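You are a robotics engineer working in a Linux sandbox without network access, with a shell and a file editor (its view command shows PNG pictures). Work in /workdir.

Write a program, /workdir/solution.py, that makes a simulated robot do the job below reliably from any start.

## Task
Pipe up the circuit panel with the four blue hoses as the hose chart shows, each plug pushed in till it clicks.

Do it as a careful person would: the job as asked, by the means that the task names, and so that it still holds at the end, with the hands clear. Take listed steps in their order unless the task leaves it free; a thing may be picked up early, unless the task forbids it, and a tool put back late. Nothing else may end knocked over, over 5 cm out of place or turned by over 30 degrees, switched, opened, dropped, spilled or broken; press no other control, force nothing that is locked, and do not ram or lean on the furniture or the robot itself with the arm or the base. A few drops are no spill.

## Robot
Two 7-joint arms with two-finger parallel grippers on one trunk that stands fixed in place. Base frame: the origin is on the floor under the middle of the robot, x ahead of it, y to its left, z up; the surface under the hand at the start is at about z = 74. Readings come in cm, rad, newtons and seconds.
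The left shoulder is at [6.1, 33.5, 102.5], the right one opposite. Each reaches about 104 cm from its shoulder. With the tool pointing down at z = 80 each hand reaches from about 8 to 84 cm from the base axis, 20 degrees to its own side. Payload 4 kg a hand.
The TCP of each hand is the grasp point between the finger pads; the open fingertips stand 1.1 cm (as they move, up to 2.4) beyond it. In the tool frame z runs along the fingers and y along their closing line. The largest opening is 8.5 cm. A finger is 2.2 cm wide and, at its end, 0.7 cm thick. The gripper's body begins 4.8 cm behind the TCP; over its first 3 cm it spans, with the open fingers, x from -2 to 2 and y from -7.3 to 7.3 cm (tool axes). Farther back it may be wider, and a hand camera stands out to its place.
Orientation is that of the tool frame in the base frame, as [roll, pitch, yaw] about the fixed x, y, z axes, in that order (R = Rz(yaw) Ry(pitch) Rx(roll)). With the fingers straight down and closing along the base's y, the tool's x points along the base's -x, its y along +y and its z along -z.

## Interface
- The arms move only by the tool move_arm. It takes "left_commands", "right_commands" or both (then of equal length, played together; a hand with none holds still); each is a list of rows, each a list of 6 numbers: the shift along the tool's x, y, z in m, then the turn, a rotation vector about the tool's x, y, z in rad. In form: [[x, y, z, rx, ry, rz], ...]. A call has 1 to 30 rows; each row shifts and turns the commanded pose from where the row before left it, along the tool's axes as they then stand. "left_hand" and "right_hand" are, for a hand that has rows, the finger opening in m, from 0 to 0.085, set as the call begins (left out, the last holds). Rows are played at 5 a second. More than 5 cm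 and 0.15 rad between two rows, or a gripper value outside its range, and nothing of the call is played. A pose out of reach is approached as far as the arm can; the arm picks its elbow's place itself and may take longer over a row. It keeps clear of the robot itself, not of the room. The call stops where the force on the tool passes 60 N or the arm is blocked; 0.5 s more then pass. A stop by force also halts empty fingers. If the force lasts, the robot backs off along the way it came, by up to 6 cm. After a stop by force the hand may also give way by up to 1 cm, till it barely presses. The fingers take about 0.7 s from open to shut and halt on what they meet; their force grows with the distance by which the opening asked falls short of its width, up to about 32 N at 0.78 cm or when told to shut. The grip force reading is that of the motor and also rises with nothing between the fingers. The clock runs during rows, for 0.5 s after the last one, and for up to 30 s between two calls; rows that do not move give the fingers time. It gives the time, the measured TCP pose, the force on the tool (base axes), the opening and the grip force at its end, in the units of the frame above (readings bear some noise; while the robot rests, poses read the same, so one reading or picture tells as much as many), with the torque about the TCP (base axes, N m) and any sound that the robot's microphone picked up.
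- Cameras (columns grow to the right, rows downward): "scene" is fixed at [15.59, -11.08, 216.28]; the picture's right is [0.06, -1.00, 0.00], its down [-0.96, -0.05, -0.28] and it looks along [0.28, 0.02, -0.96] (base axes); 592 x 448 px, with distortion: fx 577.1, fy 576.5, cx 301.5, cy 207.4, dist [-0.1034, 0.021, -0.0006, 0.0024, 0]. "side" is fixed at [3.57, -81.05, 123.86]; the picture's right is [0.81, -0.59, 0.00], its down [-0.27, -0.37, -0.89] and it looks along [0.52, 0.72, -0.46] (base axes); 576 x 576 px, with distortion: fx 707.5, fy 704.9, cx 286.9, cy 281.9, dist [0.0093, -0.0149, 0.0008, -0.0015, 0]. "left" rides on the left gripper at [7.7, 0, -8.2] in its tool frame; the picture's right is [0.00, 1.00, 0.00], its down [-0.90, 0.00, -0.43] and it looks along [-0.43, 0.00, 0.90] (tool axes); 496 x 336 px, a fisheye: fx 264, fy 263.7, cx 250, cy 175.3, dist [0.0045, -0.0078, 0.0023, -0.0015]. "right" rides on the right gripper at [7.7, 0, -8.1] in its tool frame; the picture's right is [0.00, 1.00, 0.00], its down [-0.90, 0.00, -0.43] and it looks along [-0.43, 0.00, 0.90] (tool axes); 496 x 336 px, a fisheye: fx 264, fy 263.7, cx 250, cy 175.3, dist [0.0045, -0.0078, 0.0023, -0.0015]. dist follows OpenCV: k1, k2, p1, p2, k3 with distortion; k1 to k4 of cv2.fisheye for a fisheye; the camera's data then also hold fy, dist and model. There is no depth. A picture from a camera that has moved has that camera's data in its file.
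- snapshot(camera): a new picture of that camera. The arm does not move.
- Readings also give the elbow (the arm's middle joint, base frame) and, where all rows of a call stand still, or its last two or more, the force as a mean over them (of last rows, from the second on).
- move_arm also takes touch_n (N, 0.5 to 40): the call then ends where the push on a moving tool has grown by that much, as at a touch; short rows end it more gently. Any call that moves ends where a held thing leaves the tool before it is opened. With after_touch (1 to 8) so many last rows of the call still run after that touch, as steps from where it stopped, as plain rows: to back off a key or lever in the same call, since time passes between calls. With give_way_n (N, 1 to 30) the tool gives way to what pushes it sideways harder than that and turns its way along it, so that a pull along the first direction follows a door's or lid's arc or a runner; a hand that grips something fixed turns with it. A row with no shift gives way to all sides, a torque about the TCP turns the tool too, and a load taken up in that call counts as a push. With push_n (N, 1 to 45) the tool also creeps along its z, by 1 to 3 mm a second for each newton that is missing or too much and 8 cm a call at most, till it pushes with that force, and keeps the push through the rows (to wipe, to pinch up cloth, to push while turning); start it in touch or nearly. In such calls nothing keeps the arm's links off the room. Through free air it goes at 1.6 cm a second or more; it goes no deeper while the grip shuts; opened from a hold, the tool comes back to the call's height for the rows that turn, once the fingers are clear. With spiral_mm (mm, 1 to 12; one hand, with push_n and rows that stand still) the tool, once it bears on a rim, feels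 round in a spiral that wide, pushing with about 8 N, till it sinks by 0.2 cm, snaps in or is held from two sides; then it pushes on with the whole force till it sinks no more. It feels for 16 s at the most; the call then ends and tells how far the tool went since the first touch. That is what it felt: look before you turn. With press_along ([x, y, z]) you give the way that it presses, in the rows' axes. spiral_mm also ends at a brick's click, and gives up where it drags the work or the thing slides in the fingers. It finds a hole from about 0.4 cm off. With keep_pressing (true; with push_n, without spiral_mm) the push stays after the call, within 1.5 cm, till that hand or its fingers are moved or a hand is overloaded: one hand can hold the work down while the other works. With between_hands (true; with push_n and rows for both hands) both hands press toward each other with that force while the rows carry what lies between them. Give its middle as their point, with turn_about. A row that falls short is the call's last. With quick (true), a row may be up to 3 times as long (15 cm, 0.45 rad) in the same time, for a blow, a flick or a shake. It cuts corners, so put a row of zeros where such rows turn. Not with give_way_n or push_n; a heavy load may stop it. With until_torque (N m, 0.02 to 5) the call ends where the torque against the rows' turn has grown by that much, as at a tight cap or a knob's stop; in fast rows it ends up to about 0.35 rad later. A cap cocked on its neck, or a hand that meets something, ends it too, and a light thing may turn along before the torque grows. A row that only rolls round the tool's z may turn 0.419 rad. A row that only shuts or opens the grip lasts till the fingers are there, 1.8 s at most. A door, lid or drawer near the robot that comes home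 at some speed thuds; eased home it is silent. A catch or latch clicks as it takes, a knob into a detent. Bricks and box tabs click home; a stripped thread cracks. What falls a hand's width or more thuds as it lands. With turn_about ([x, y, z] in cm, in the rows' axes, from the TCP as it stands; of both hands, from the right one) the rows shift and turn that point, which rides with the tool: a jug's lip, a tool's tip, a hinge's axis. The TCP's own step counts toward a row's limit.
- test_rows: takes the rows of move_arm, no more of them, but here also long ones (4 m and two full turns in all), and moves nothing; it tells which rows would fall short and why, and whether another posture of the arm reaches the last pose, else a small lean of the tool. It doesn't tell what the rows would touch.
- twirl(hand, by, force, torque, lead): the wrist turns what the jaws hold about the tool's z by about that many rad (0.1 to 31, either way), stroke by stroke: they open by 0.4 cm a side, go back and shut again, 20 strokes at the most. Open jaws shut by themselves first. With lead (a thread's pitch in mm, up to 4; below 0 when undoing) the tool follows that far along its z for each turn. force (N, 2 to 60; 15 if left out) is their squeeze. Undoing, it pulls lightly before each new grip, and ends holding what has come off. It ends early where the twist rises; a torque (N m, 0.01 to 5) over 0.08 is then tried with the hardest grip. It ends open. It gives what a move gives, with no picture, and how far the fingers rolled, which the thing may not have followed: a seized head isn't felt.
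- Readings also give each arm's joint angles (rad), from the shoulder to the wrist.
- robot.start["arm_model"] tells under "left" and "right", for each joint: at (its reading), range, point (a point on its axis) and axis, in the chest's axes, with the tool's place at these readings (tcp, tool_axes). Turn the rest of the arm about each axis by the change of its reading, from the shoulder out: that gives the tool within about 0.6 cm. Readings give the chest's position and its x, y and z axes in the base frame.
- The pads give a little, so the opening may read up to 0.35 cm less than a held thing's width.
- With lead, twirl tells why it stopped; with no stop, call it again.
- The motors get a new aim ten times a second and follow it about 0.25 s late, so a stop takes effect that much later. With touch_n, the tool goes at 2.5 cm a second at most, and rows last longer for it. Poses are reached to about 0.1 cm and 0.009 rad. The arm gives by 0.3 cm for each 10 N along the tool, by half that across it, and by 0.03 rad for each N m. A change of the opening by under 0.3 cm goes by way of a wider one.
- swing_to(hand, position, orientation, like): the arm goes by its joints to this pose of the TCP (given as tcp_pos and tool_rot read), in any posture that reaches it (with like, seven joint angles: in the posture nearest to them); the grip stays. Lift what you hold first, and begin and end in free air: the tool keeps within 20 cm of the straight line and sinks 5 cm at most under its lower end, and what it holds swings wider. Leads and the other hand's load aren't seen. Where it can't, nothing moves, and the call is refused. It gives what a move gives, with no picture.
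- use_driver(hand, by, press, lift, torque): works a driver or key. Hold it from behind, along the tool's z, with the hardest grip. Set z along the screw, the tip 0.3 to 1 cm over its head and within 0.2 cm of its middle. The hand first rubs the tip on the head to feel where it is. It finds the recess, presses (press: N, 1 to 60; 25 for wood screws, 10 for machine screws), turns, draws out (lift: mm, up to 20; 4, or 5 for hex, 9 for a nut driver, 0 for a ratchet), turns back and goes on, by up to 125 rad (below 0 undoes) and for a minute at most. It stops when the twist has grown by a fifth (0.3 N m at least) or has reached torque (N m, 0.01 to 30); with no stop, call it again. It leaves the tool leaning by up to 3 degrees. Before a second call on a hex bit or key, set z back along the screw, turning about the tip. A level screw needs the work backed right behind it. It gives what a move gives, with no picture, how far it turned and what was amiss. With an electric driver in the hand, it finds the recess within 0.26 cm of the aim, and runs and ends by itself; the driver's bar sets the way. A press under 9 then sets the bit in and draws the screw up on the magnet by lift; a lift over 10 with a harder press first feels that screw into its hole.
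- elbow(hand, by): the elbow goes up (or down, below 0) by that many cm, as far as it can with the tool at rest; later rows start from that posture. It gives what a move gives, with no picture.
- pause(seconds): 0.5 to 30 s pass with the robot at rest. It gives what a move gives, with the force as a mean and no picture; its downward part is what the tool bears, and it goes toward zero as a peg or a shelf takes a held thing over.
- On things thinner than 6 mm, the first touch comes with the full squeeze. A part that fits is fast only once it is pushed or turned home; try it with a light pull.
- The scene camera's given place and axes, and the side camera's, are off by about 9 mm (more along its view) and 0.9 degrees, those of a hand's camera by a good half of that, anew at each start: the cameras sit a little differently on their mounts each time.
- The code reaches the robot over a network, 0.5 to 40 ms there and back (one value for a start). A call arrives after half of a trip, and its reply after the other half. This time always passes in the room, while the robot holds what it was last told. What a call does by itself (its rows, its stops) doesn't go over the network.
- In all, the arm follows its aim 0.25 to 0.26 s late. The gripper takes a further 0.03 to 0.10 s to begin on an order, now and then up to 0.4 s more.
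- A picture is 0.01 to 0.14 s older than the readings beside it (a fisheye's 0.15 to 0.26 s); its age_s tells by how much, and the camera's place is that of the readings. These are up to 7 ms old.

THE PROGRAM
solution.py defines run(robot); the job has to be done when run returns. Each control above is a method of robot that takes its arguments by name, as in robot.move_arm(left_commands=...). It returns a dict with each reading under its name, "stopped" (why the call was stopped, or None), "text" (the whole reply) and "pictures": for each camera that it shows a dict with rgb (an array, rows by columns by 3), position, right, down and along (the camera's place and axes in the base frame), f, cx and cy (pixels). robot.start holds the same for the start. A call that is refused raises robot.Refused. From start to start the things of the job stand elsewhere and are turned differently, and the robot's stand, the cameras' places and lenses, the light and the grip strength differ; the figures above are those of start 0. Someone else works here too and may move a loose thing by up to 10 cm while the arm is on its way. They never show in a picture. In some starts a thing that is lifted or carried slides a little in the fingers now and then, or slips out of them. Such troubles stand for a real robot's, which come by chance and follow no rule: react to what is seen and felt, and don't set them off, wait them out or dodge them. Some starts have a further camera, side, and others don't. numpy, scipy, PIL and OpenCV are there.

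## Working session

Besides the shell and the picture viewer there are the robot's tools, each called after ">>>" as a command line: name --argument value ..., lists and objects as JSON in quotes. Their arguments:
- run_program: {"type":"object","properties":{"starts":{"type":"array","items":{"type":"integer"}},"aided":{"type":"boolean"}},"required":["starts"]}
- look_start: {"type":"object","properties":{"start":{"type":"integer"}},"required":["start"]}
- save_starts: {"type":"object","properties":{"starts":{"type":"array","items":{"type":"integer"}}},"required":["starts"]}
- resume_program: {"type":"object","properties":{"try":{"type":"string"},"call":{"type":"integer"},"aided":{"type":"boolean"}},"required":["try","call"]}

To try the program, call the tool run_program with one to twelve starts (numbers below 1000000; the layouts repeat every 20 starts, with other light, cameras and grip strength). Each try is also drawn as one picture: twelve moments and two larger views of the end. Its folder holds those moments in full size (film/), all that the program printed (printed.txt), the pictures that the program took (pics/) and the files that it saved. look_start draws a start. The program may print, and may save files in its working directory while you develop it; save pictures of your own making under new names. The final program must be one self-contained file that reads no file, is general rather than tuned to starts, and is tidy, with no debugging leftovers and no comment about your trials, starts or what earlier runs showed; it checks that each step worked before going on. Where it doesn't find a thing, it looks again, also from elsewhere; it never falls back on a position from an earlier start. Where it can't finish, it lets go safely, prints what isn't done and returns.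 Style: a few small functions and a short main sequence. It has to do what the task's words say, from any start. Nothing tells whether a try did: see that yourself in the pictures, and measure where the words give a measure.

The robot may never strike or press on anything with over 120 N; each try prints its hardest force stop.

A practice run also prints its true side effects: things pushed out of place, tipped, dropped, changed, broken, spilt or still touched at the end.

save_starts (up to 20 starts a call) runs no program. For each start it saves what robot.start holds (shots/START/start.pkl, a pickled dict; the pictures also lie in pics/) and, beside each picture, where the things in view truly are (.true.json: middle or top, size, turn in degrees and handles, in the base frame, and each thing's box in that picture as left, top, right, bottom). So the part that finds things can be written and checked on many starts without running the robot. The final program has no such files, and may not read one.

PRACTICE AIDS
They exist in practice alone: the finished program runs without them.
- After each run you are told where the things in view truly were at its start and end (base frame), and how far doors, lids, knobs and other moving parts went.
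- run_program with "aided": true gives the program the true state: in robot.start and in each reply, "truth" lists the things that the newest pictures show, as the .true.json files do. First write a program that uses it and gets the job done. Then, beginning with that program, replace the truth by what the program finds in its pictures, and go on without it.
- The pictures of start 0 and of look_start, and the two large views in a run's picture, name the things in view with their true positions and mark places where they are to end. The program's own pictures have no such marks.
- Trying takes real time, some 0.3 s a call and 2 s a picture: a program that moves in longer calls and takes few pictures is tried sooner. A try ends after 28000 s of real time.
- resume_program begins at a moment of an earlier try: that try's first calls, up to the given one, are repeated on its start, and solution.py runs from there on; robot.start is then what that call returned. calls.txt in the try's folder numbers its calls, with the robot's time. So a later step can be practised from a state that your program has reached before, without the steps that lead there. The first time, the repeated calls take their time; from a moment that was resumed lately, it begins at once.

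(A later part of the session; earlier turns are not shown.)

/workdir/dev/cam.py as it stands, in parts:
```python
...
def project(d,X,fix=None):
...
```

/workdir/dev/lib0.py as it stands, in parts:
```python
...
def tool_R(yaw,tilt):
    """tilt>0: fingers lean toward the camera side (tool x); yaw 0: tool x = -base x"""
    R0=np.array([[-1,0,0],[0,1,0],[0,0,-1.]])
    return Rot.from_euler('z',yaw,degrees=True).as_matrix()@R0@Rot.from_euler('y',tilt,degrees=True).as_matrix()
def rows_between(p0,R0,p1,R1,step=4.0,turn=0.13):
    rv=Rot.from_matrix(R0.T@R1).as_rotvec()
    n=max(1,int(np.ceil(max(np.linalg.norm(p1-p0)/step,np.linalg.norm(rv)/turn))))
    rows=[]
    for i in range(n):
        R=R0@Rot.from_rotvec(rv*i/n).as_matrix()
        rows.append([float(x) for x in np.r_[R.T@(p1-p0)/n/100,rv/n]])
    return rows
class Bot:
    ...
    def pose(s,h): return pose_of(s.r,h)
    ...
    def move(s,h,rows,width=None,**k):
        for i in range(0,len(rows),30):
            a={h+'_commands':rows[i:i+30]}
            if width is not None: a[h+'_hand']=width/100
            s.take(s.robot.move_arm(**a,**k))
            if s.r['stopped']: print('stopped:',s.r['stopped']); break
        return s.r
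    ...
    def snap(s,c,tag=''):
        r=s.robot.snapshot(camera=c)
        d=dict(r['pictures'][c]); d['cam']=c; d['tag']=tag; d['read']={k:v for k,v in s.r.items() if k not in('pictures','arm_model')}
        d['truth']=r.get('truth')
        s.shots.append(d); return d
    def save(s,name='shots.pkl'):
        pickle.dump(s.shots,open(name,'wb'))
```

View /workdir/v/m.png

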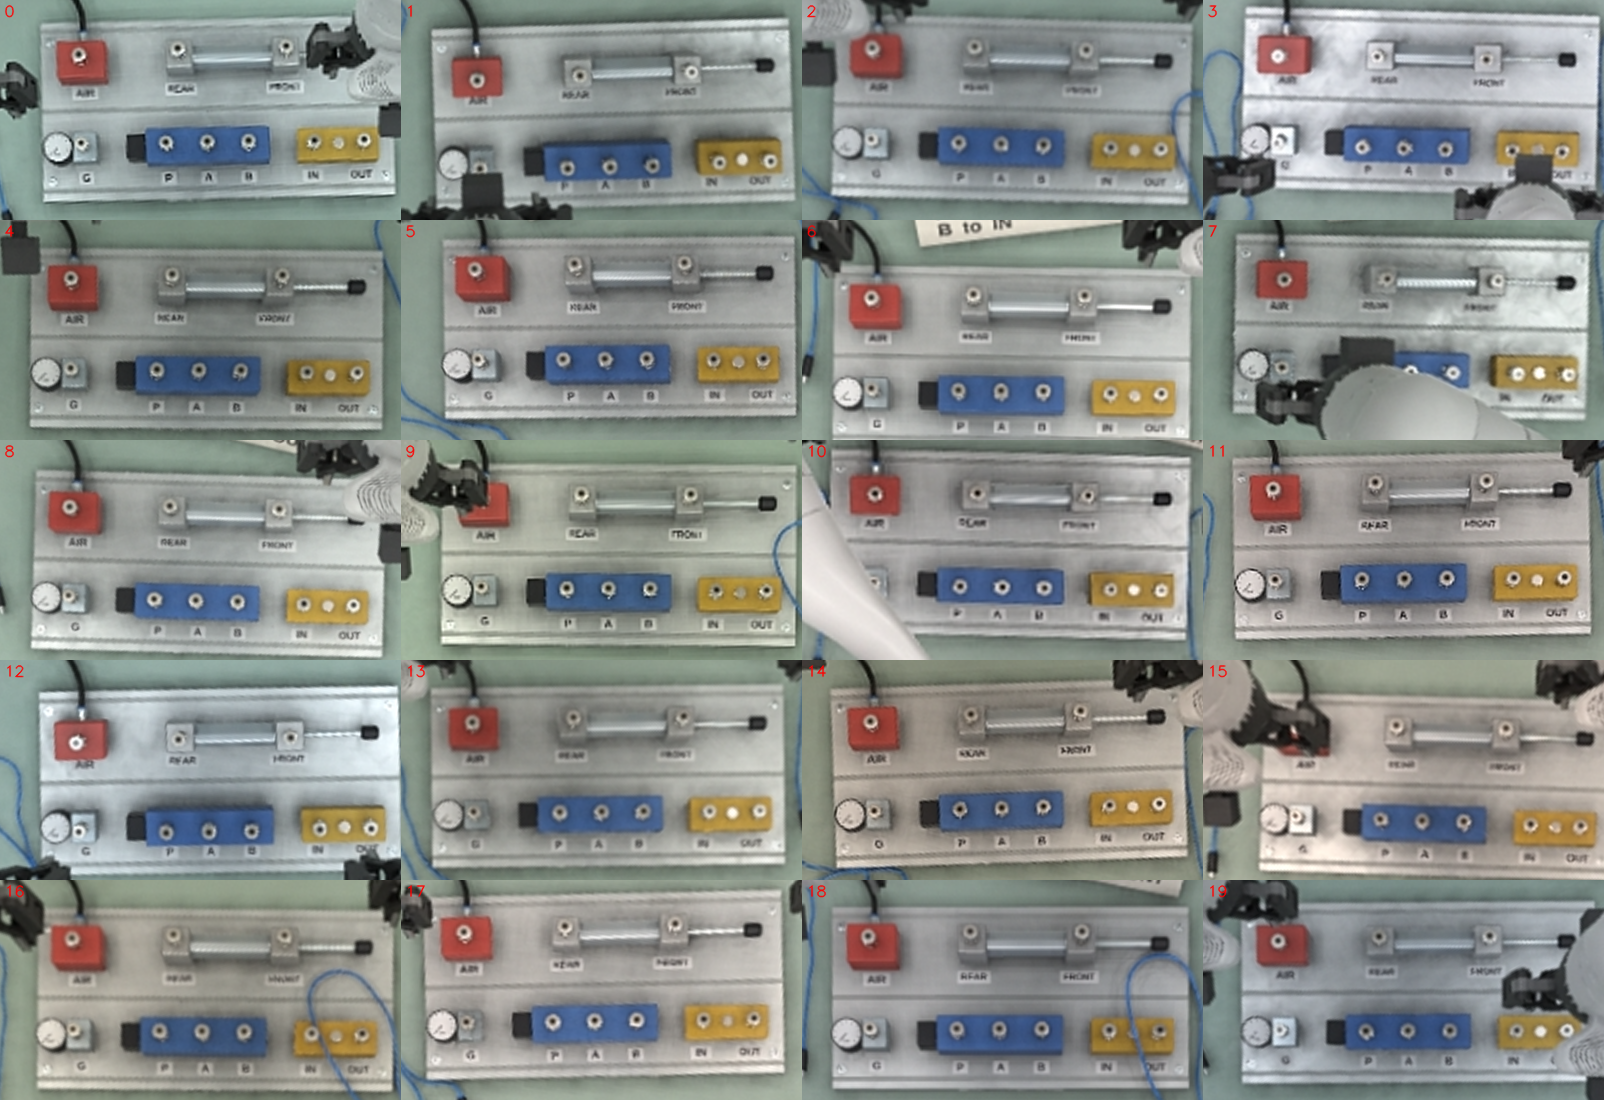

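```bash
cd /workdir; cat > dev/kin.py <<'EOF'
import numpy as np, pickle
from scipy.spatial.transform import Rotation as Rot
np.set_printoptions(precision=3,suppress=True,linewidth=160)
class Arm:
    def __init__(s,start,h):
        m=start['arm_model'][h]; C=np.array(start['chest axes']).T; o=np.array(start['chest position'])
        s.at=np.array(m['at']); s.lim=np.array(m['range']); s.pt=np.array(m['point'])@C.T+o
        s.ax=np.array(m['axis'])@C.T; s.ax/=np.linalg.norm(s.ax,axis=1,keepdims=True)
        s.p=C@np.array(m['tcp'])+o; s.R=C@np.array(m['tool_axes']).T
        s.K=np.array([np.cross(np.eye(3),a) for a in s.ax]); s.K2=s.K@s.K
    def fk(s,q):
        R=np.eye(3);t=np.zeros(3);pts=[];axs=[]
        for i in range(7):
            pts.append(R@s.pt[i]+t); axs.append(R@s.ax[i]); d=q[i]-s.at[i]
            E=np.eye(3)+np.sin(d)*s.K[i]+(1-np.cos(d))*s.K2[i]
            t=t+R@(s.pt[i]-E@s.pt[i]); R=R@E
        return R@s.p+t,R@s.R,np.array(pts),np.array(axs)
    def jac(s,q):
        p,R,pts,axs=s.fk(q); return p,R,np.vstack([np.cross(axs,p-pts).T/100,axs.T])
    def follow(s,q,p1,R1,n=40):
        p0,R0,_,_=s.fk(q); rv=Rot.from_matrix(R0.T@R1).as_rotvec(); q=q.copy()
        for k in list(range(1,n+1))+[n,n]:
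            p,R,J=s.jac(q); e=np.r_[(p0+(p1-p0)*k/n-p)/100,Rot.from_matrix(R0@Rot.from_rotvec(rv*k/n).as_matrix()@R.T).as_rotvec()]
            q+=J.T@np.linalg.solve(J@J.T+1e-5*np.eye(6),e)
        return q
if __name__=='__main__':
    st=pickle.load(open('shots/0/start.pkl','rb')); a=Arm(st,'right')
    for run in ['002','003']:
        S=pickle.load(open(f'runs/{run}_start0/shots.pkl','rb')); q0=np.array(st['right_joint angles'])
        for d in S:
            if d['cam']!='right': continue
            r=d['read']; q=np.array(r['right_joint angles']); p,R,pts,_=a.fk(q)
            Rm=Rot.from_euler('xyz',r['right_tool_rot']).as_matrix()
            qq=a.follow(q0,p,R)
            print(p-r['right_tcp_pos'],Rot.from_matrix(R@Rm.T).as_rotvec(),q,'minnorm diff',q-qq); q0=q
    for h in ('left','right'):
        a=Arm(st,h); p,R,pts,ax=a.fk(np.zeros(7)); print(p,R,pts,ax,sep='\n')
    for s in range(0,20,2):
        st=pickle.load(open(f'shots/{s}/start.pkl','rb')); print(st['left_joint angles'],st['right_joint angles'])
EOF
python3 dev/kin.py
```

```text
[-0.04   0.067  0.019] [0.001 0.002 0.002] [-0.014  0.771 -1.082  1.243  0.665  1.491  2.162] minnorm diff [ 0.004 -0.006  0.015  0.    -0.011 -0.006  0.007]
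[-0.012  0.061  0.026] [ 0.    -0.001  0.001] [ 0.068  1.045 -1.04   0.923  0.518  1.817  2.281] minnorm diff [ 0.002 -0.003  0.009  0.    -0.006 -0.002  0.004]
[0.07  0.018 0.03 ] [-0.    -0.003 -0.   ] [-0.225  0.998 -1.086  1.346  0.55   1.593  2.3  ] minnorm diff [-0.005  0.008 -0.017 -0.     0.012  0.006 -0.011]
[-0.034 -0.028 -0.049] [-0.001  0.001 -0.   ] [ 0.073  1.063 -1.045  1.126  0.517  1.632  2.178] minnorm diff [ 0.003 -0.005  0.011  0.    -0.008 -0.003  0.006]
[0.029 0.025 0.023] [ 0.002 -0.    -0.001] [ 0.408  1.183 -0.983  0.696  0.513  1.773  2.135] minnorm diff [ 0.002 -0.004  0.015  0.    -0.013 -0.003  0.005]
[-0.045  0.076  0.037] [ 0.001 -0.001  0.001] [-0.19   0.853 -1.031  1.566  0.773  1.176  2.143] minnorm diff [-0.011  0.015 -0.03  -0.     0.024  0.015 -0.018]
[ 0.024 -0.004  0.023] [ 0.    -0.    -0.001] [-0.155  0.915 -1.271  1.508  0.885  1.365  3.004] minnorm diff [ 0.002 -0.007  0.011  0.    -0.009 -0.007  0.006]
[0.021 0.006 0.023] [-0.     0.001  0.   ] [ 0.026  0.698 -0.791  1.494  0.52   1.178  1.19 ] minnorm diff [-0.004  0.003 -0.008 -0.     0.006  0.002 -0.004]
[-0.034  0.06   0.015] [ 0.    -0.001  0.003] [ 0.271  0.541 -0.716  2.1    1.358  0.745  1.166] minnorm diff [-0.002  0.001 -0.003 -0.     0.001  0.002 -0.001]
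[0.043 0.031 0.03 ] [ 0.    -0.002  0.001] [-0.36   1.319 -1.016  1.063  0.84   2.     2.845] minnorm diff [-0.054  0.076 -0.208 -0.003  0.138  0.084 -0.097]
[0.033 0.031 0.03 ] [ 0.    -0.002  0.001] [-0.36   1.319 -1.016  1.063  0.84   2.     2.845] minnorm diff [ 0. -0.  0. -0. -0.  0.  0.]
[0.033 0.031 0.03 ] [-0.    -0.     0.001] [-0.36   1.319 -1.016  1.063  0.84   2.     2.845] minnorm diff [ 0. -0.  0. -0. -0.  0.  0.]
[0.043 0.004 0.021] [ 0.    -0.     0.001] [-0.274  1.382 -0.902  0.951  0.803  1.937  2.896] minnorm diff [-0.002  0.002 -0.007 -0.     0.005  0.003 -0.003]
[-0.022 -0.026 -0.042] [ 0.  0. -0.] [-0.278  1.389 -0.901  0.962  0.808  1.92   2.899] minnorm diff [ 0.    -0.     0.001  0.    -0.001 -0.     0.   ]
[ 0.018  0.092 -0.019] [0.001 0.001 0.003] [-0.246  1.173 -0.803  0.937  0.639  2.051  2.978] minnorm diff [ 0.035 -0.046  0.147  0.003 -0.093 -0.046  0.067]
[-0.01   0.005  0.005] [-0.     0.     0.002] [ 0.639  0.564 -0.166  1.957  0.962  1.143  0.653] minnorm diff [ 0.193 -0.042  0.278  0.007 -0.093 -0.128  0.087]
[ 0.057 -0.096  0.012] [-0.002 -0.    -0.   ] [ 0.663  0.724 -0.129  2.     1.056  1.021  0.461] minnorm diff [-0.001  0.    -0.002 -0.     0.001  0.001 -0.001]
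[-0.02  -0.016 -0.038] [-0.001  0.001  0.   ] [ 0.667  0.744 -0.124  2.002  1.068  1.009  0.44 ] minnorm diff [-0.  0. -0. -0.  0.  0. -0.]
[ 0.032 -0.023 -0.006] [-0.003  0.     0.001] [ 0.675  0.756 -0.12   2.002  1.077  1.011  0.429] minnorm diff [-0.  0. -0. -0.  0.  0. -0.]
[ 0.032  0.046 -0.021] [-0.     0.     0.001] [ 0.679  0.768 -0.117  2.002  1.084  1.005  0.415] minnorm diff [ 0. -0.  0.  0. -0. -0.  0.]
[-0.028  0.026 -0.038] [-0.    -0.     0.002] [ 0.754  0.667 -0.194  1.929  0.927  1.168  0.511] minnorm diff [ 0. -0.  0.  0. -0. -0.  0.]
[  5.972  32.86  206.945]
[[-1.  0. -0.]
 [-0. -1.  0.]
 [-0.  0.  1.]]
[[  5.987  32.992  89.64 ]
 [  5.99   33.526 102.48 ]
 [  5.982  34.171 123.519]
 [  5.987  33.53  144.557]
 [  5.984  32.9   165.403]
 [  5.989  32.881 175.995]
 [  5.983  32.86  192.735]]
[[ 0.  0. -1.]
 [-0.  1.  0.]
 [-0.  0.  1.]
 [-0.  1. -0.]
 [-0.  0.  1.]
 [-0.  1.  0.]
 [-0.  0.  1.]]
[  6.011 -32.882 206.932]
[[-1.  0.  0.]
 [-0. -1. -0.]
 [ 0. -0.  1.]]
[[  6.013 -33.008  89.64 ]
 [  6.015 -33.546 102.48 ]
 [  6.013 -34.185 123.521]
 [  6.018 -33.548 144.553]
 [  6.021 -32.916 165.389]
 [  6.017 -32.897 175.982]
 [  6.008 -32.881 192.732]]
[[ 0.  0.  1.]
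 [-0.  1.  0.]
 [-0.  0. -1.]
 [-0.  1.  0.]
 [-0.  0. -1.]
 [-0.  1. -0.]
 [-0.  0. -1.]]
[0.106, 0.284, -0.478, 1.361, 0.131, 1.525, 2.566] [-0.55, 0.592, -1.278, 1.461, 0.564, 1.501, 2.426]
[-0.099, 0.309, -0.724, 1.471, 0.204, 1.436, 2.512] [-0.117, 0.276, -0.716, 1.393, 0.18, 1.539, 2.557]
[-0.349, 0.335, -1.044, 1.438, 0.288, 1.531, 2.461] [-0.169, 0.257, -0.714, 1.532, 0.169, 1.415, 2.587]
[-0.66, 0.461, -1.497, 1.515, 0.459, 1.587, 2.32] [-0.019, 0.321, -0.642, 1.489, 0.194, 1.396, 2.508]
[0.709, 0.389, 1.194, 1.45, -0.361, 1.541, -2.674] [0.267, 0.37, -0.419, 1.26, 0.148, 1.541, 2.477]
[0.641, 0.524, 1.182, 1.405, -0.482, 1.525, -2.632] [-0.037, 0.344, -0.709, 1.445, 0.223, 1.435, 2.47]
[1.028, 0.417, 1.417, 1.614, -0.415, 1.468, -2.721] [0.431, 0.408, -0.248, 1.241, 0.098, 1.504, 2.475]
[-0.005, 0.557, -0.682, 1.267, 0.344, 1.433, 2.494] [-0.258, 0.293, -0.862, 1.515, 0.222, 1.435, 2.529]
[-0.276, 0.417, -1.058, 1.494, 0.365, 1.442, 2.351] [-0.6, 0.59, -1.248, 1.581, 0.567, 1.384, 2.436]
[0.042, 0.248, -0.464, 1.55, 0.112, 1.37, 2.627] [-0.443, 0.55, -1.1, 1.468, 0.49, 1.422, 2.473]
```

```bash
cd /workdir
cut -c1-150 runs/003_start0/calls.txt | head -30
cat > dev/exp3.py <<'EOF'
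import time
def show(b,h,tag=''):
    r=b.r; print('   ',tag,r['time_s'],'tip-port',b.tip()-PORT,'F',r[h+'_ft_force'],'M',r[h+'_moment'],'w',r[h+'_width'],(r['stopped'] or '')[:60],[l for l in r['text'].split('\n') if not l.startswith(('left','right','chest','time_s','stopped'))], held(b))
PORT=np.array([47.174,-25.799,79.66]); TIP=np.array([1.031,0.0,3.79])
def held(b):
    t=b.r.get('truth') or []
    p,R=b.pose('right')
    return [(R.T@(np.array(x['centre'])-p),x['tilt']) for x in t if x['name']=='hose plug' and x['centre'][2]>78]
def run(robot):
    b=Bot(robot); h='right'; b.tip=lambda: b.pose(h)[0]+b.pose(h)[1]@TIP
    def go(t,R,**k):
        p0,R0=b.pose(h); b.move(h,rows_between(p0,R0,t-R@TIP,R,k.pop('step',4)),**k)
    R2=tool_R(-60,-45); ex=np.array([0.5,-0.866,0]); ey=np.array([0.866,0.5,0])
    t0=time.time(); s0=b.r['time_s']
    for name,off,tilt in [('x',0.1,0),('x',0.2,0),('x',0.3,0),('x',-0.2,0),('x',-0.3,0),('y',0.2,0),('y',0.3,0),('y',0.45,0),('x',0,10),('x',0,-10),('x',0,20)]:
        t=PORT+(ex if name=='x' else ey)*off; R=tool_R(-60,-45+tilt)
        go(t+[0,0,0.4],R); go(t+[0,0,0.3],R); show(b,h,f'{name} {off} {tilt} before')
        go(b.tip()+[0,0,-1.0],R,step=0.08,touch_n=6); show(b,h,'  after')
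        go(b.tip()+[0,0,1.0],R)
    print('real',time.time()-t0,'sim',b.r['time_s']-s0)
    t=PORT+ex*0.35+ey*0.2
    go(t+[0,0,0.4],R2); go(t+[0,0,0.3],R2); show(b,h,'before spiral')
    b.move(h,[[0]*6]*2,push_n=20,spiral_mm=6,press_along=[0.707,0,0.707]); show(b,h,'spiral')
    t0=time.time(); b.snap(h); print('snap',time.time()-t0)
    for k in range(14):
        p0,R0=b.pose(h)
        b.move(h,[list(np.r_[R0.T@np.array([0,0,0.0012]),0,0,0]),[0]*6,[0]*6]); show(b,h,'pull')
    b.snap(h)
    b.save()
EOF
cat dev/lib0.py dev/exp3.py > solution.py
```

```text
1 1.5 s move_arm
2 3.6 s move_arm
3 4.9 s move_arm
4 5.6 s move_arm
5 5.6 s snapshot
6 8.6 s move_arm
7 9.7 s move_arm
8 10.4 s move_arm
9 11.5 s move_arm
10 11.5 s snapshot
11 13.2 s move_arm
12 13.2 s snapshot
13 13.2 s test_rows
14 16.8 s move_arm
15 16.8 s snapshot
16 16.8 s snapshot
17 18.1 s move_arm
18 18.8 s move_arm
19 18.8 s snapshot
20 18.8 s snapshot
21 20.2 s move_arm
22 21.5 s move_arm
23 22.8 s move_arm
24 24.1 s move_arm
25 24.1 s snapshot
26 25.4 s move_arm
27 26.7 s move_arm
28 28.1 s move_arm
29 28.1 s snapshot
30 29.4 s move_arm
```

>>> resume_program --try "003_start0" --call 18 --aided true

```text
start 0: the program ran to its end; ended at 101 s after 63 calls; force stops 0; side effects: hose a is still touched; picture: runs/004_start0/film.png
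truly, at the start (base frame, cm): air hose middle [53.7, 35.9, 74.3]; hose plug middle [40.6, 34.7, 74.6], turned -74.0 degrees; hose plug middle [41.9, 30.0, 74.6], turned -74.0 degrees; air hose middle [50.2, 23.9, 74.3]; hose plug middle [37.1, 23.1, 74.6], turned -76.0 degrees; hose plug middle [38.3, 18.5, 74.6], turned -76.0 degrees; air hose middle [61.3, -35.7, 74.3]; hose plug middle [48.2, -36.5, 74.6], turned -76.0 degrees; hose plug middle [49.4, -41.1, 74.6], turned -76.0 degrees; air hose middle [48.2, -42.4, 74.3]; hose plug middle [35.2, -40.8, 74.6], turned -50.0 degrees; hose plug middle [38.2, -44.5, 74.6], turned -50.0 degrees; hose chart middle [83.8, -10.6, 87.3], turned -81.0 degrees
truly, at the end (base frame, cm): air hose middle [53.7, 35.9, 74.3]; hose plug middle [40.6, 34.7, 74.6], turned -74.0 degrees; hose plug middle [41.9, 30.0, 74.6], turned -74.0 degrees; air hose middle [50.2, 23.9, 74.3]; hose plug middle [37.1, 23.1, 74.6], turned -76.0 degrees; hose plug middle [38.3, 18.5, 74.6], turned -76.0 degrees; air hose middle [57.5, -30.1, 78.2]; hose plug middle [47.2, -25.9, 82.1], turned -131.0 degrees; hose plug middle [49.4, -41.2, 74.6], turned -78.0 degrees; air hose middle [48.2, -42.5, 74.3]; hose plug middle [35.2, -40.8, 74.6], turned -50.0 degrees; hose plug middle [38.2, -44.5, 74.6], turned -50.0 degrees; hose chart middle [83.8, -10.6, 87.3], turned -81.0 degrees
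 tip-port [ 0.444 -0.281  0.322] F [-0.4, 0.2, 0.7] M [-0.03, 0.02, -0.04] w 1.3  [] [(array([-0.207,  0.014,  2.456]), 2)]
stopped: stopped in row 2 (right hand): it sank and bears again, or is held from two sides; the commanded pose is now the measured one
    spiral 85.8 tip-port [ 0.176 -0.381 -1.104] F [-1.5, 0.4, 1.4] M [-0.1, -0.04, -0.02] w 1.24 stopped in row 2 (right hand): it sank and bears again, or i ['the right tool went since the first touch: [-0.37, 0.15, -1.1]', 'heard: snap'] [(array([-0.249, -0.003,  2.293]), 5)]
snap 2.559542417526245
    pull 87.0 tip-port [ 0.171 -0.373 -1.111] F [0.0, -1.1, -3.3] M [0.0, -0.02, 0.01] w 1.24  [] [(array([-0.256, -0.003,  2.292]), 5)]
    pull 88.1 tip-port [ 0.171 -0.373 -1.1  ] F [-0.2, 0.9, -7.8] M [0.07, 0.03, 0.0] w 1.24  [] [(array([-0.241, -0.006,  2.293]), 6)]
    pull 89.2 tip-port [ 0.157 -0.364 -1.056] F [-0.5, 1.9, -10.1] M [0.19, 0.11, 0.03] w 1.24  [] [(array([-0.213,  0.003,  2.329]), 6)]
    pull 90.3 tip-port [ 0.169 -0.363 -0.876] F [-1.0, 0.9, -10.5] M [0.19, 0.07, 0.0] w 1.24  [] [(array([-0.225, -0.007,  2.312]), 6)]
    pull 91.4 tip-port [ 0.187 -0.374 -0.796] F [-1.9, 2.1, -11.0] M [0.2, 0.13, -0.03] w 1.24  [] [(array([-0.228, -0.019,  2.285]), 6)]
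    pull 92.5 tip-port [ 0.242 -0.493 -0.294] F [0.7, -1.7, 0.9] M [-0.06, -0.01, -0.05] w 1.18  ['heard: pop'] [(array([-0.213, -0.056,  2.266]), 8)]
    pull 93.6 tip-port [ 0.253 -0.493 -0.324] F [1.4, -2.6, 0.5] M [-0.06, -0.03, -0.01] w 1.18  [] [(array([-0.265,  0.02 ,  2.28 ]), 8)]
    pull 94.7 tip-port [ 0.25  -0.487 -0.278] F [1.0, -2.7, -0.8] M [-0.02, -0.03, -0.03] w 1.18  [] [(array([-0.231,  0.02 ,  2.312]), 8)]
    pull 95.9 tip-port [ 0.151 -0.403 -0.101] F [0.5, 0.4, 0.5] M [0.01, -0.02, 0.01] w 1.18  [] [(array([-0.205, -0.058,  2.249]), 8)]
    pull 97.0 tip-port [ 0.181 -0.303  0.039] F [0.3, -0.3, 0.2] M [0.01, -0.01, -0.03] w 1.18  [] [(array([-0.198,  0.003,  2.301]), 8)]
    pull 98.1 tip-port [ 0.201 -0.393  0.149] F [-0.1, 1.4, 0.1] M [0.0, 0.0, 0.03] w 1.18  [] [(array([-0.189, -0.019,  2.306]), 8)]
    pull 99.2 tip-port [ 0.211 -0.383  0.349] F [0.7, -0.3, 0.1] M [0.02, -0.01, -0.03] w 1.18  [] [(array([-0.191, -0.033,  2.309]), 8)]
    pull 100.3 tip-port [ 0.181 -0.403  0.449] F [0.3, -1.0, -0.4] M [0.02, -0.02, 0.01] w 1.18  [] [(array([-0.19 ,  0.003,  2.307]), 8)]
    pull 101.4 tip-port [ 0.211 -0.403  0.519] F [0.6, 0.2, -0.6] M [0.01, -0.02, 0.01] w 1.18  [] [(array([-0.203, -0.023,  2.276]), 8)]
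```

```bash
cd /workdir; grep -v '^stopped' runs/004_start0/printed.txt | head -26 | sed -e 's/stopped in row/S/' -e 's/(right hand): the force on the tool changed.*\[\] /T /' -e 's/array//' | cut -c1-200
```

```text
    x 0.1 0 before 20.2 tip-port [ 0.035 -0.127  0.274] F [0.3, -0.3, 0.6] M [0.0, -0.02, 0.0] w 1.25  [] [(([-0.278,  0.014,  2.46 ]), 0)]
      after 23.4 tip-port [ 0.024 -0.09  -0.376] F [-1.7, 0.7, 4.5] M [-0.03, 0.01, -0.02] w 1.25  [] [(([-0.166, -0.035,  2.419]), 2)]
    x 0.2 0 before 25.5 tip-port [ 0.16 -0.15  0.31] F [0.5, -0.2, 1.1] M [0.02, 0.01, -0.05] w 1.25  [] [(([-0.22 , -0.001,  2.454]), 2)]
      after 28.8 tip-port [ 0.089 -0.185 -0.39 ] F [-0.6, -1.0, 0.6] M [-0.02, 0.01, -0.02] w 1.25 S 13 (right hand): the force on the tool change [] [(([-0.189, -0.01 ,  2.422]), 5)]
    x 0.3 0 before 31.0 tip-port [ 0.117 -0.242  0.258] F [-0.4, 0.4, -0.8] M [0.01, -0.02, 0.0] w 1.25  [] [(([-0.179, -0.006,  2.339]), 5)]
      after 34.1 tip-port [ 0.099 -0.223 -0.426] F [-0.7, -0.7, 4.5] M [-0.08, 0.0, 0.0] w 1.25  [] [(([-0.19 ,  0.   ,  2.372]), 5)]
    x -0.2 0 before 36.2 tip-port [-0.08   0.151  0.29 ] F [0.5, 0.0, 0.0] M [0.0, 0.02, -0.02] w 1.25  [] [(([-0.159, -0.015,  2.363]), 5)]
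      after 39.0 tip-port [-0.065  0.164 -0.142] F [0.2, -0.7, 1.9] M [-0.05, -0.02, 0.01] w 1.25 S 11 (right hand): the force on the tool change [] [(([-0.184, -0.011,  2.343]), 5)]
    x -0.3 0 before 41.1 tip-port [-0.063  0.326  0.392] F [-0.1, -0.1, -0.4] M [0.03, 0.0, 0.0] w 1.25  [] [(([-0.192, -0.054,  2.4  ]), 5)]
      after 44.1 tip-port [-0.141  0.352 -0.136] F [0.0, 0.0, 1.8] M [0.02, -0.01, 0.02] w 1.25 S 13 (right hand): the force on the tool change [] [(([-0.257, -0.003,  2.425]), 5)]
    y 0.2 0 before 46.3 tip-port [0.109 0.037 0.334] F [-0.2, -1.7, 0.0] M [-0.03, 0.0, -0.01] w 1.25  [] [(([-0.12 ,  0.009,  2.387]), 5)]
      after 49.5 tip-port [ 0.039 -0.08  -0.378] F [0.4, -1.8, -1.6] M [-0.02, 0.03, 0.02] w 1.32 S 13 (right hand): the force on the tool change [] [(([-0.209,  0.017,  2.459]), 3)]
    y 0.3 0 before 51.6 tip-port [0.187 0.152 0.328] F [0.2, -1.0, -1.0] M [-0.02, 0.01, 0.01] w 1.32  [] [(([-0.198, -0.031,  2.457]), 3)]
      after 54.8 tip-port [ 0.265  0.102 -0.158] F [0.2, -1.8, 2.0] M [-0.02, 0.0, 0.02] w 1.3 S 13 (right hand): the force on the tool change [] [(([-0.181,  0.019,  2.458]), 2)]
    y 0.45 0 before 56.9 tip-port [0.418 0.285 0.282] F [0.2, 0.0, -0.1] M [0.0, 0.01, 0.01] w 1.3  [] [(([-0.242, -0.075,  2.436]), 3)]
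      after 59.9 tip-port [ 0.398  0.275 -0.148] F [0.7, 0.9, 2.0] M [-0.03, -0.02, 0.02] w 1.3 S 12 (right hand): the force on the tool change [] [(([-0.265, -0.053,  2.416]), 3)]
    x 0 10 before 62.2 tip-port [-0.031  0.004  0.297] F [0.2, -0.6, -0.5] M [0.02, -0.02, -0.02] w 1.3  [] [(([-0.198, -0.051,  2.401]), 12)]
      after 65.6 tip-port [ 0.018 -0.017 -0.413] F [0.7, -0.2, -0.2] M [-0.01, -0.02, 0.02] w 1.3 S 13 (right hand): the force on the tool change [] [(([-0.21 ,  0.002,  2.397]), 11)]
    x 0 -10 before 68.1 tip-port [0.016 0.037 0.232] F [-0.4, -0.9, 0.0] M [0.01, 0.0, 0.03] w 1.3  [] [(([-0.21 ,  0.01 ,  2.413]), 9)]
      after 71.2 tip-port [ 0.048 -0.092 -0.383] F [-0.8, -0.1, 4.7] M [-0.13, -0.06, -0.01] w 1.3  [] [(([-0.224,  0.007,  2.394]), 9)]
    x 0 20 before 74.0 tip-port [ 0.005 -0.002  0.313] F [-0.4, -0.4, 0.1] M [-0.03, 0.01, 0.0] w 1.3  [] [(([-0.242,  0.026,  2.481]), 21)]
      after 77.0 tip-port [-0.016 -0.025 -0.331] F [-0.5, -1.0, 0.2] M [-0.02, 0.04, 0.0] w 1.3 S 13 (right hand): the force on the tool change [] [(([-0.246,  0.061,  2.431]), 22)]
real 129.16333055496216 sim 58.900000000000006
    before spiral 79.7 tip-port [ 0.444 -0.281  0.322] F [-0.4, 0.2, 0.7] M [-0.03, 0.02, -0.04] w 1.3  [] [(([-0.207,  0.014,  2.456]), 2)]
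    spiral 85.8 tip-port [ 0.176 -0.381 -1.104] F [-1.5, 0.4, 1.4] M [-0.1, -0.04, -0.02] w 1.24 S 2 (right hand): it sank and bears again, or i ['the right tool went since the first touch: [-0.37, 0.
snap 2.559542417526245
```

```bash
cd /workdir
cat > dev/t5.py <<'EOF'
import sys; sys.path.insert(0,'dev')
from cam import *; from mont import mont; import pickle,itertools
from scipy.optimize import least_squares
def boxes(w):
    dz=np.sqrt(5.75**2-(w/2-0.55)**2)-5.72; h=w/2
    B=[]
    for x,y0,y1,z0,z1 in [(1.1,h,h+0.8,-1.35+dz,2.38+dz),(1.35,h+0.5,h+1.5,-1.4+dz,0.7+dz),(1.95,h,h+3.2,-3.4+dz,-1.3+dz),(1.95,0,min(h+4.6,7.3),-5.0,-3.4+dz)]:
        B+= [(-x,x,y0,y1,z0,z1),(-x,x,-y1,-y0,z0,z1)]
    B+=[(-2,2,-7,7,-9,-5),(-3.8,3.8,-4.3,4.3,-14,-7.5),(-4.7,4.7,-4.7,4.7,-31,-14),(0,9,-5,5,-19,-14.5),(6.5,10.3,-1.6,1.6,-11.6,-7.6)]
    return np.array(B)
def draw(d,r,h,fix,sc):
    im=cv2.resize(d['rgb'][:,:,::-1],None,fx=sc,fy=sc,interpolation=cv2.INTER_CUBIC); im=cv2.convertScaleAbs((im/255.)**0.6*255)
    p=np.array(r[h+'_tcp_pos']);R=Rot.from_euler('xyz',r[h+'_tool_rot']).as_matrix()
    for k,b in enumerate(boxes(r[h+'_width'])):
        if d['cam']==h and k>8: continue
        C=np.array(list(itertools.product(b[:2],b[2:4],b[4:])))
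        for i in range(8):
            for j in range(i):
                if bin(i^j).count('1')==1:
                    L=C[i]+(C[j]-C[i])*np.linspace(0,1,8)[:,None]
                    uv=(project(d,L@R.T+p,fix)+0.5)*sc-0.5
                    cv2.polylines(im,[np.int32(uv*16)],False,[(0,0,255),(0,255,0),(255,0,255)][k//2%3],1,cv2.LINE_AA,4)
    return im
P,fix=pickle.load(open('v/P1.pkl','rb'))
S2=pickle.load(open('runs/002_start0/shots.pkl','rb'));S3=pickle.load(open('runs/003_start0/shots.pkl','rb'))
side=S2[11]
obs={'AIR':(567,126),'G':(392,186),'P':(492,250),'A':(548,289),'B':(612,331),'IN':(717,418),'OUT':(807,481),'REAR':(701,187),'FRONT':(874,284)}
uv=np.array(list(obs.values()))/3+[40,180]-1/3; X=np.array([P[n] for n in obs])
o=least_squares(lambda x:np.r_[(project(side,X,x)-uv).ravel(),x[:3]/2],np.zeros(6)); sf=o.x; print(sf,o.fun.std())
s3=[d for d in S3 if d['cam']=='side']
a=draw(side,side['read'],'right',sf,2.2)[300:1100,600:1200]; b=draw(s3[1],s3[1]['read'],'right',sf,2.2)[100:900,100:900]
c=draw(S2[9],S2[9]['read'],'right',fix,1.4)[200:]; e=draw(S2[12],S2[12]['read'],'right',fix,1.4)[200:]
top=np.hstack([a,b]); bot=np.hstack([c,e]); bot=cv2.resize(bot,(top.shape[1],bot.shape[0]))
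cv2.imwrite('v/m.png',np.vstack([top,bot]))
EOF
python3 dev/t5.py
```

```text
[-6.77140598e-01  1.14677579e-01 -2.89729313e-01  1.62019429e-04
  8.07252836e-03 -2.06141865e-03] 0.3411382146958732
```

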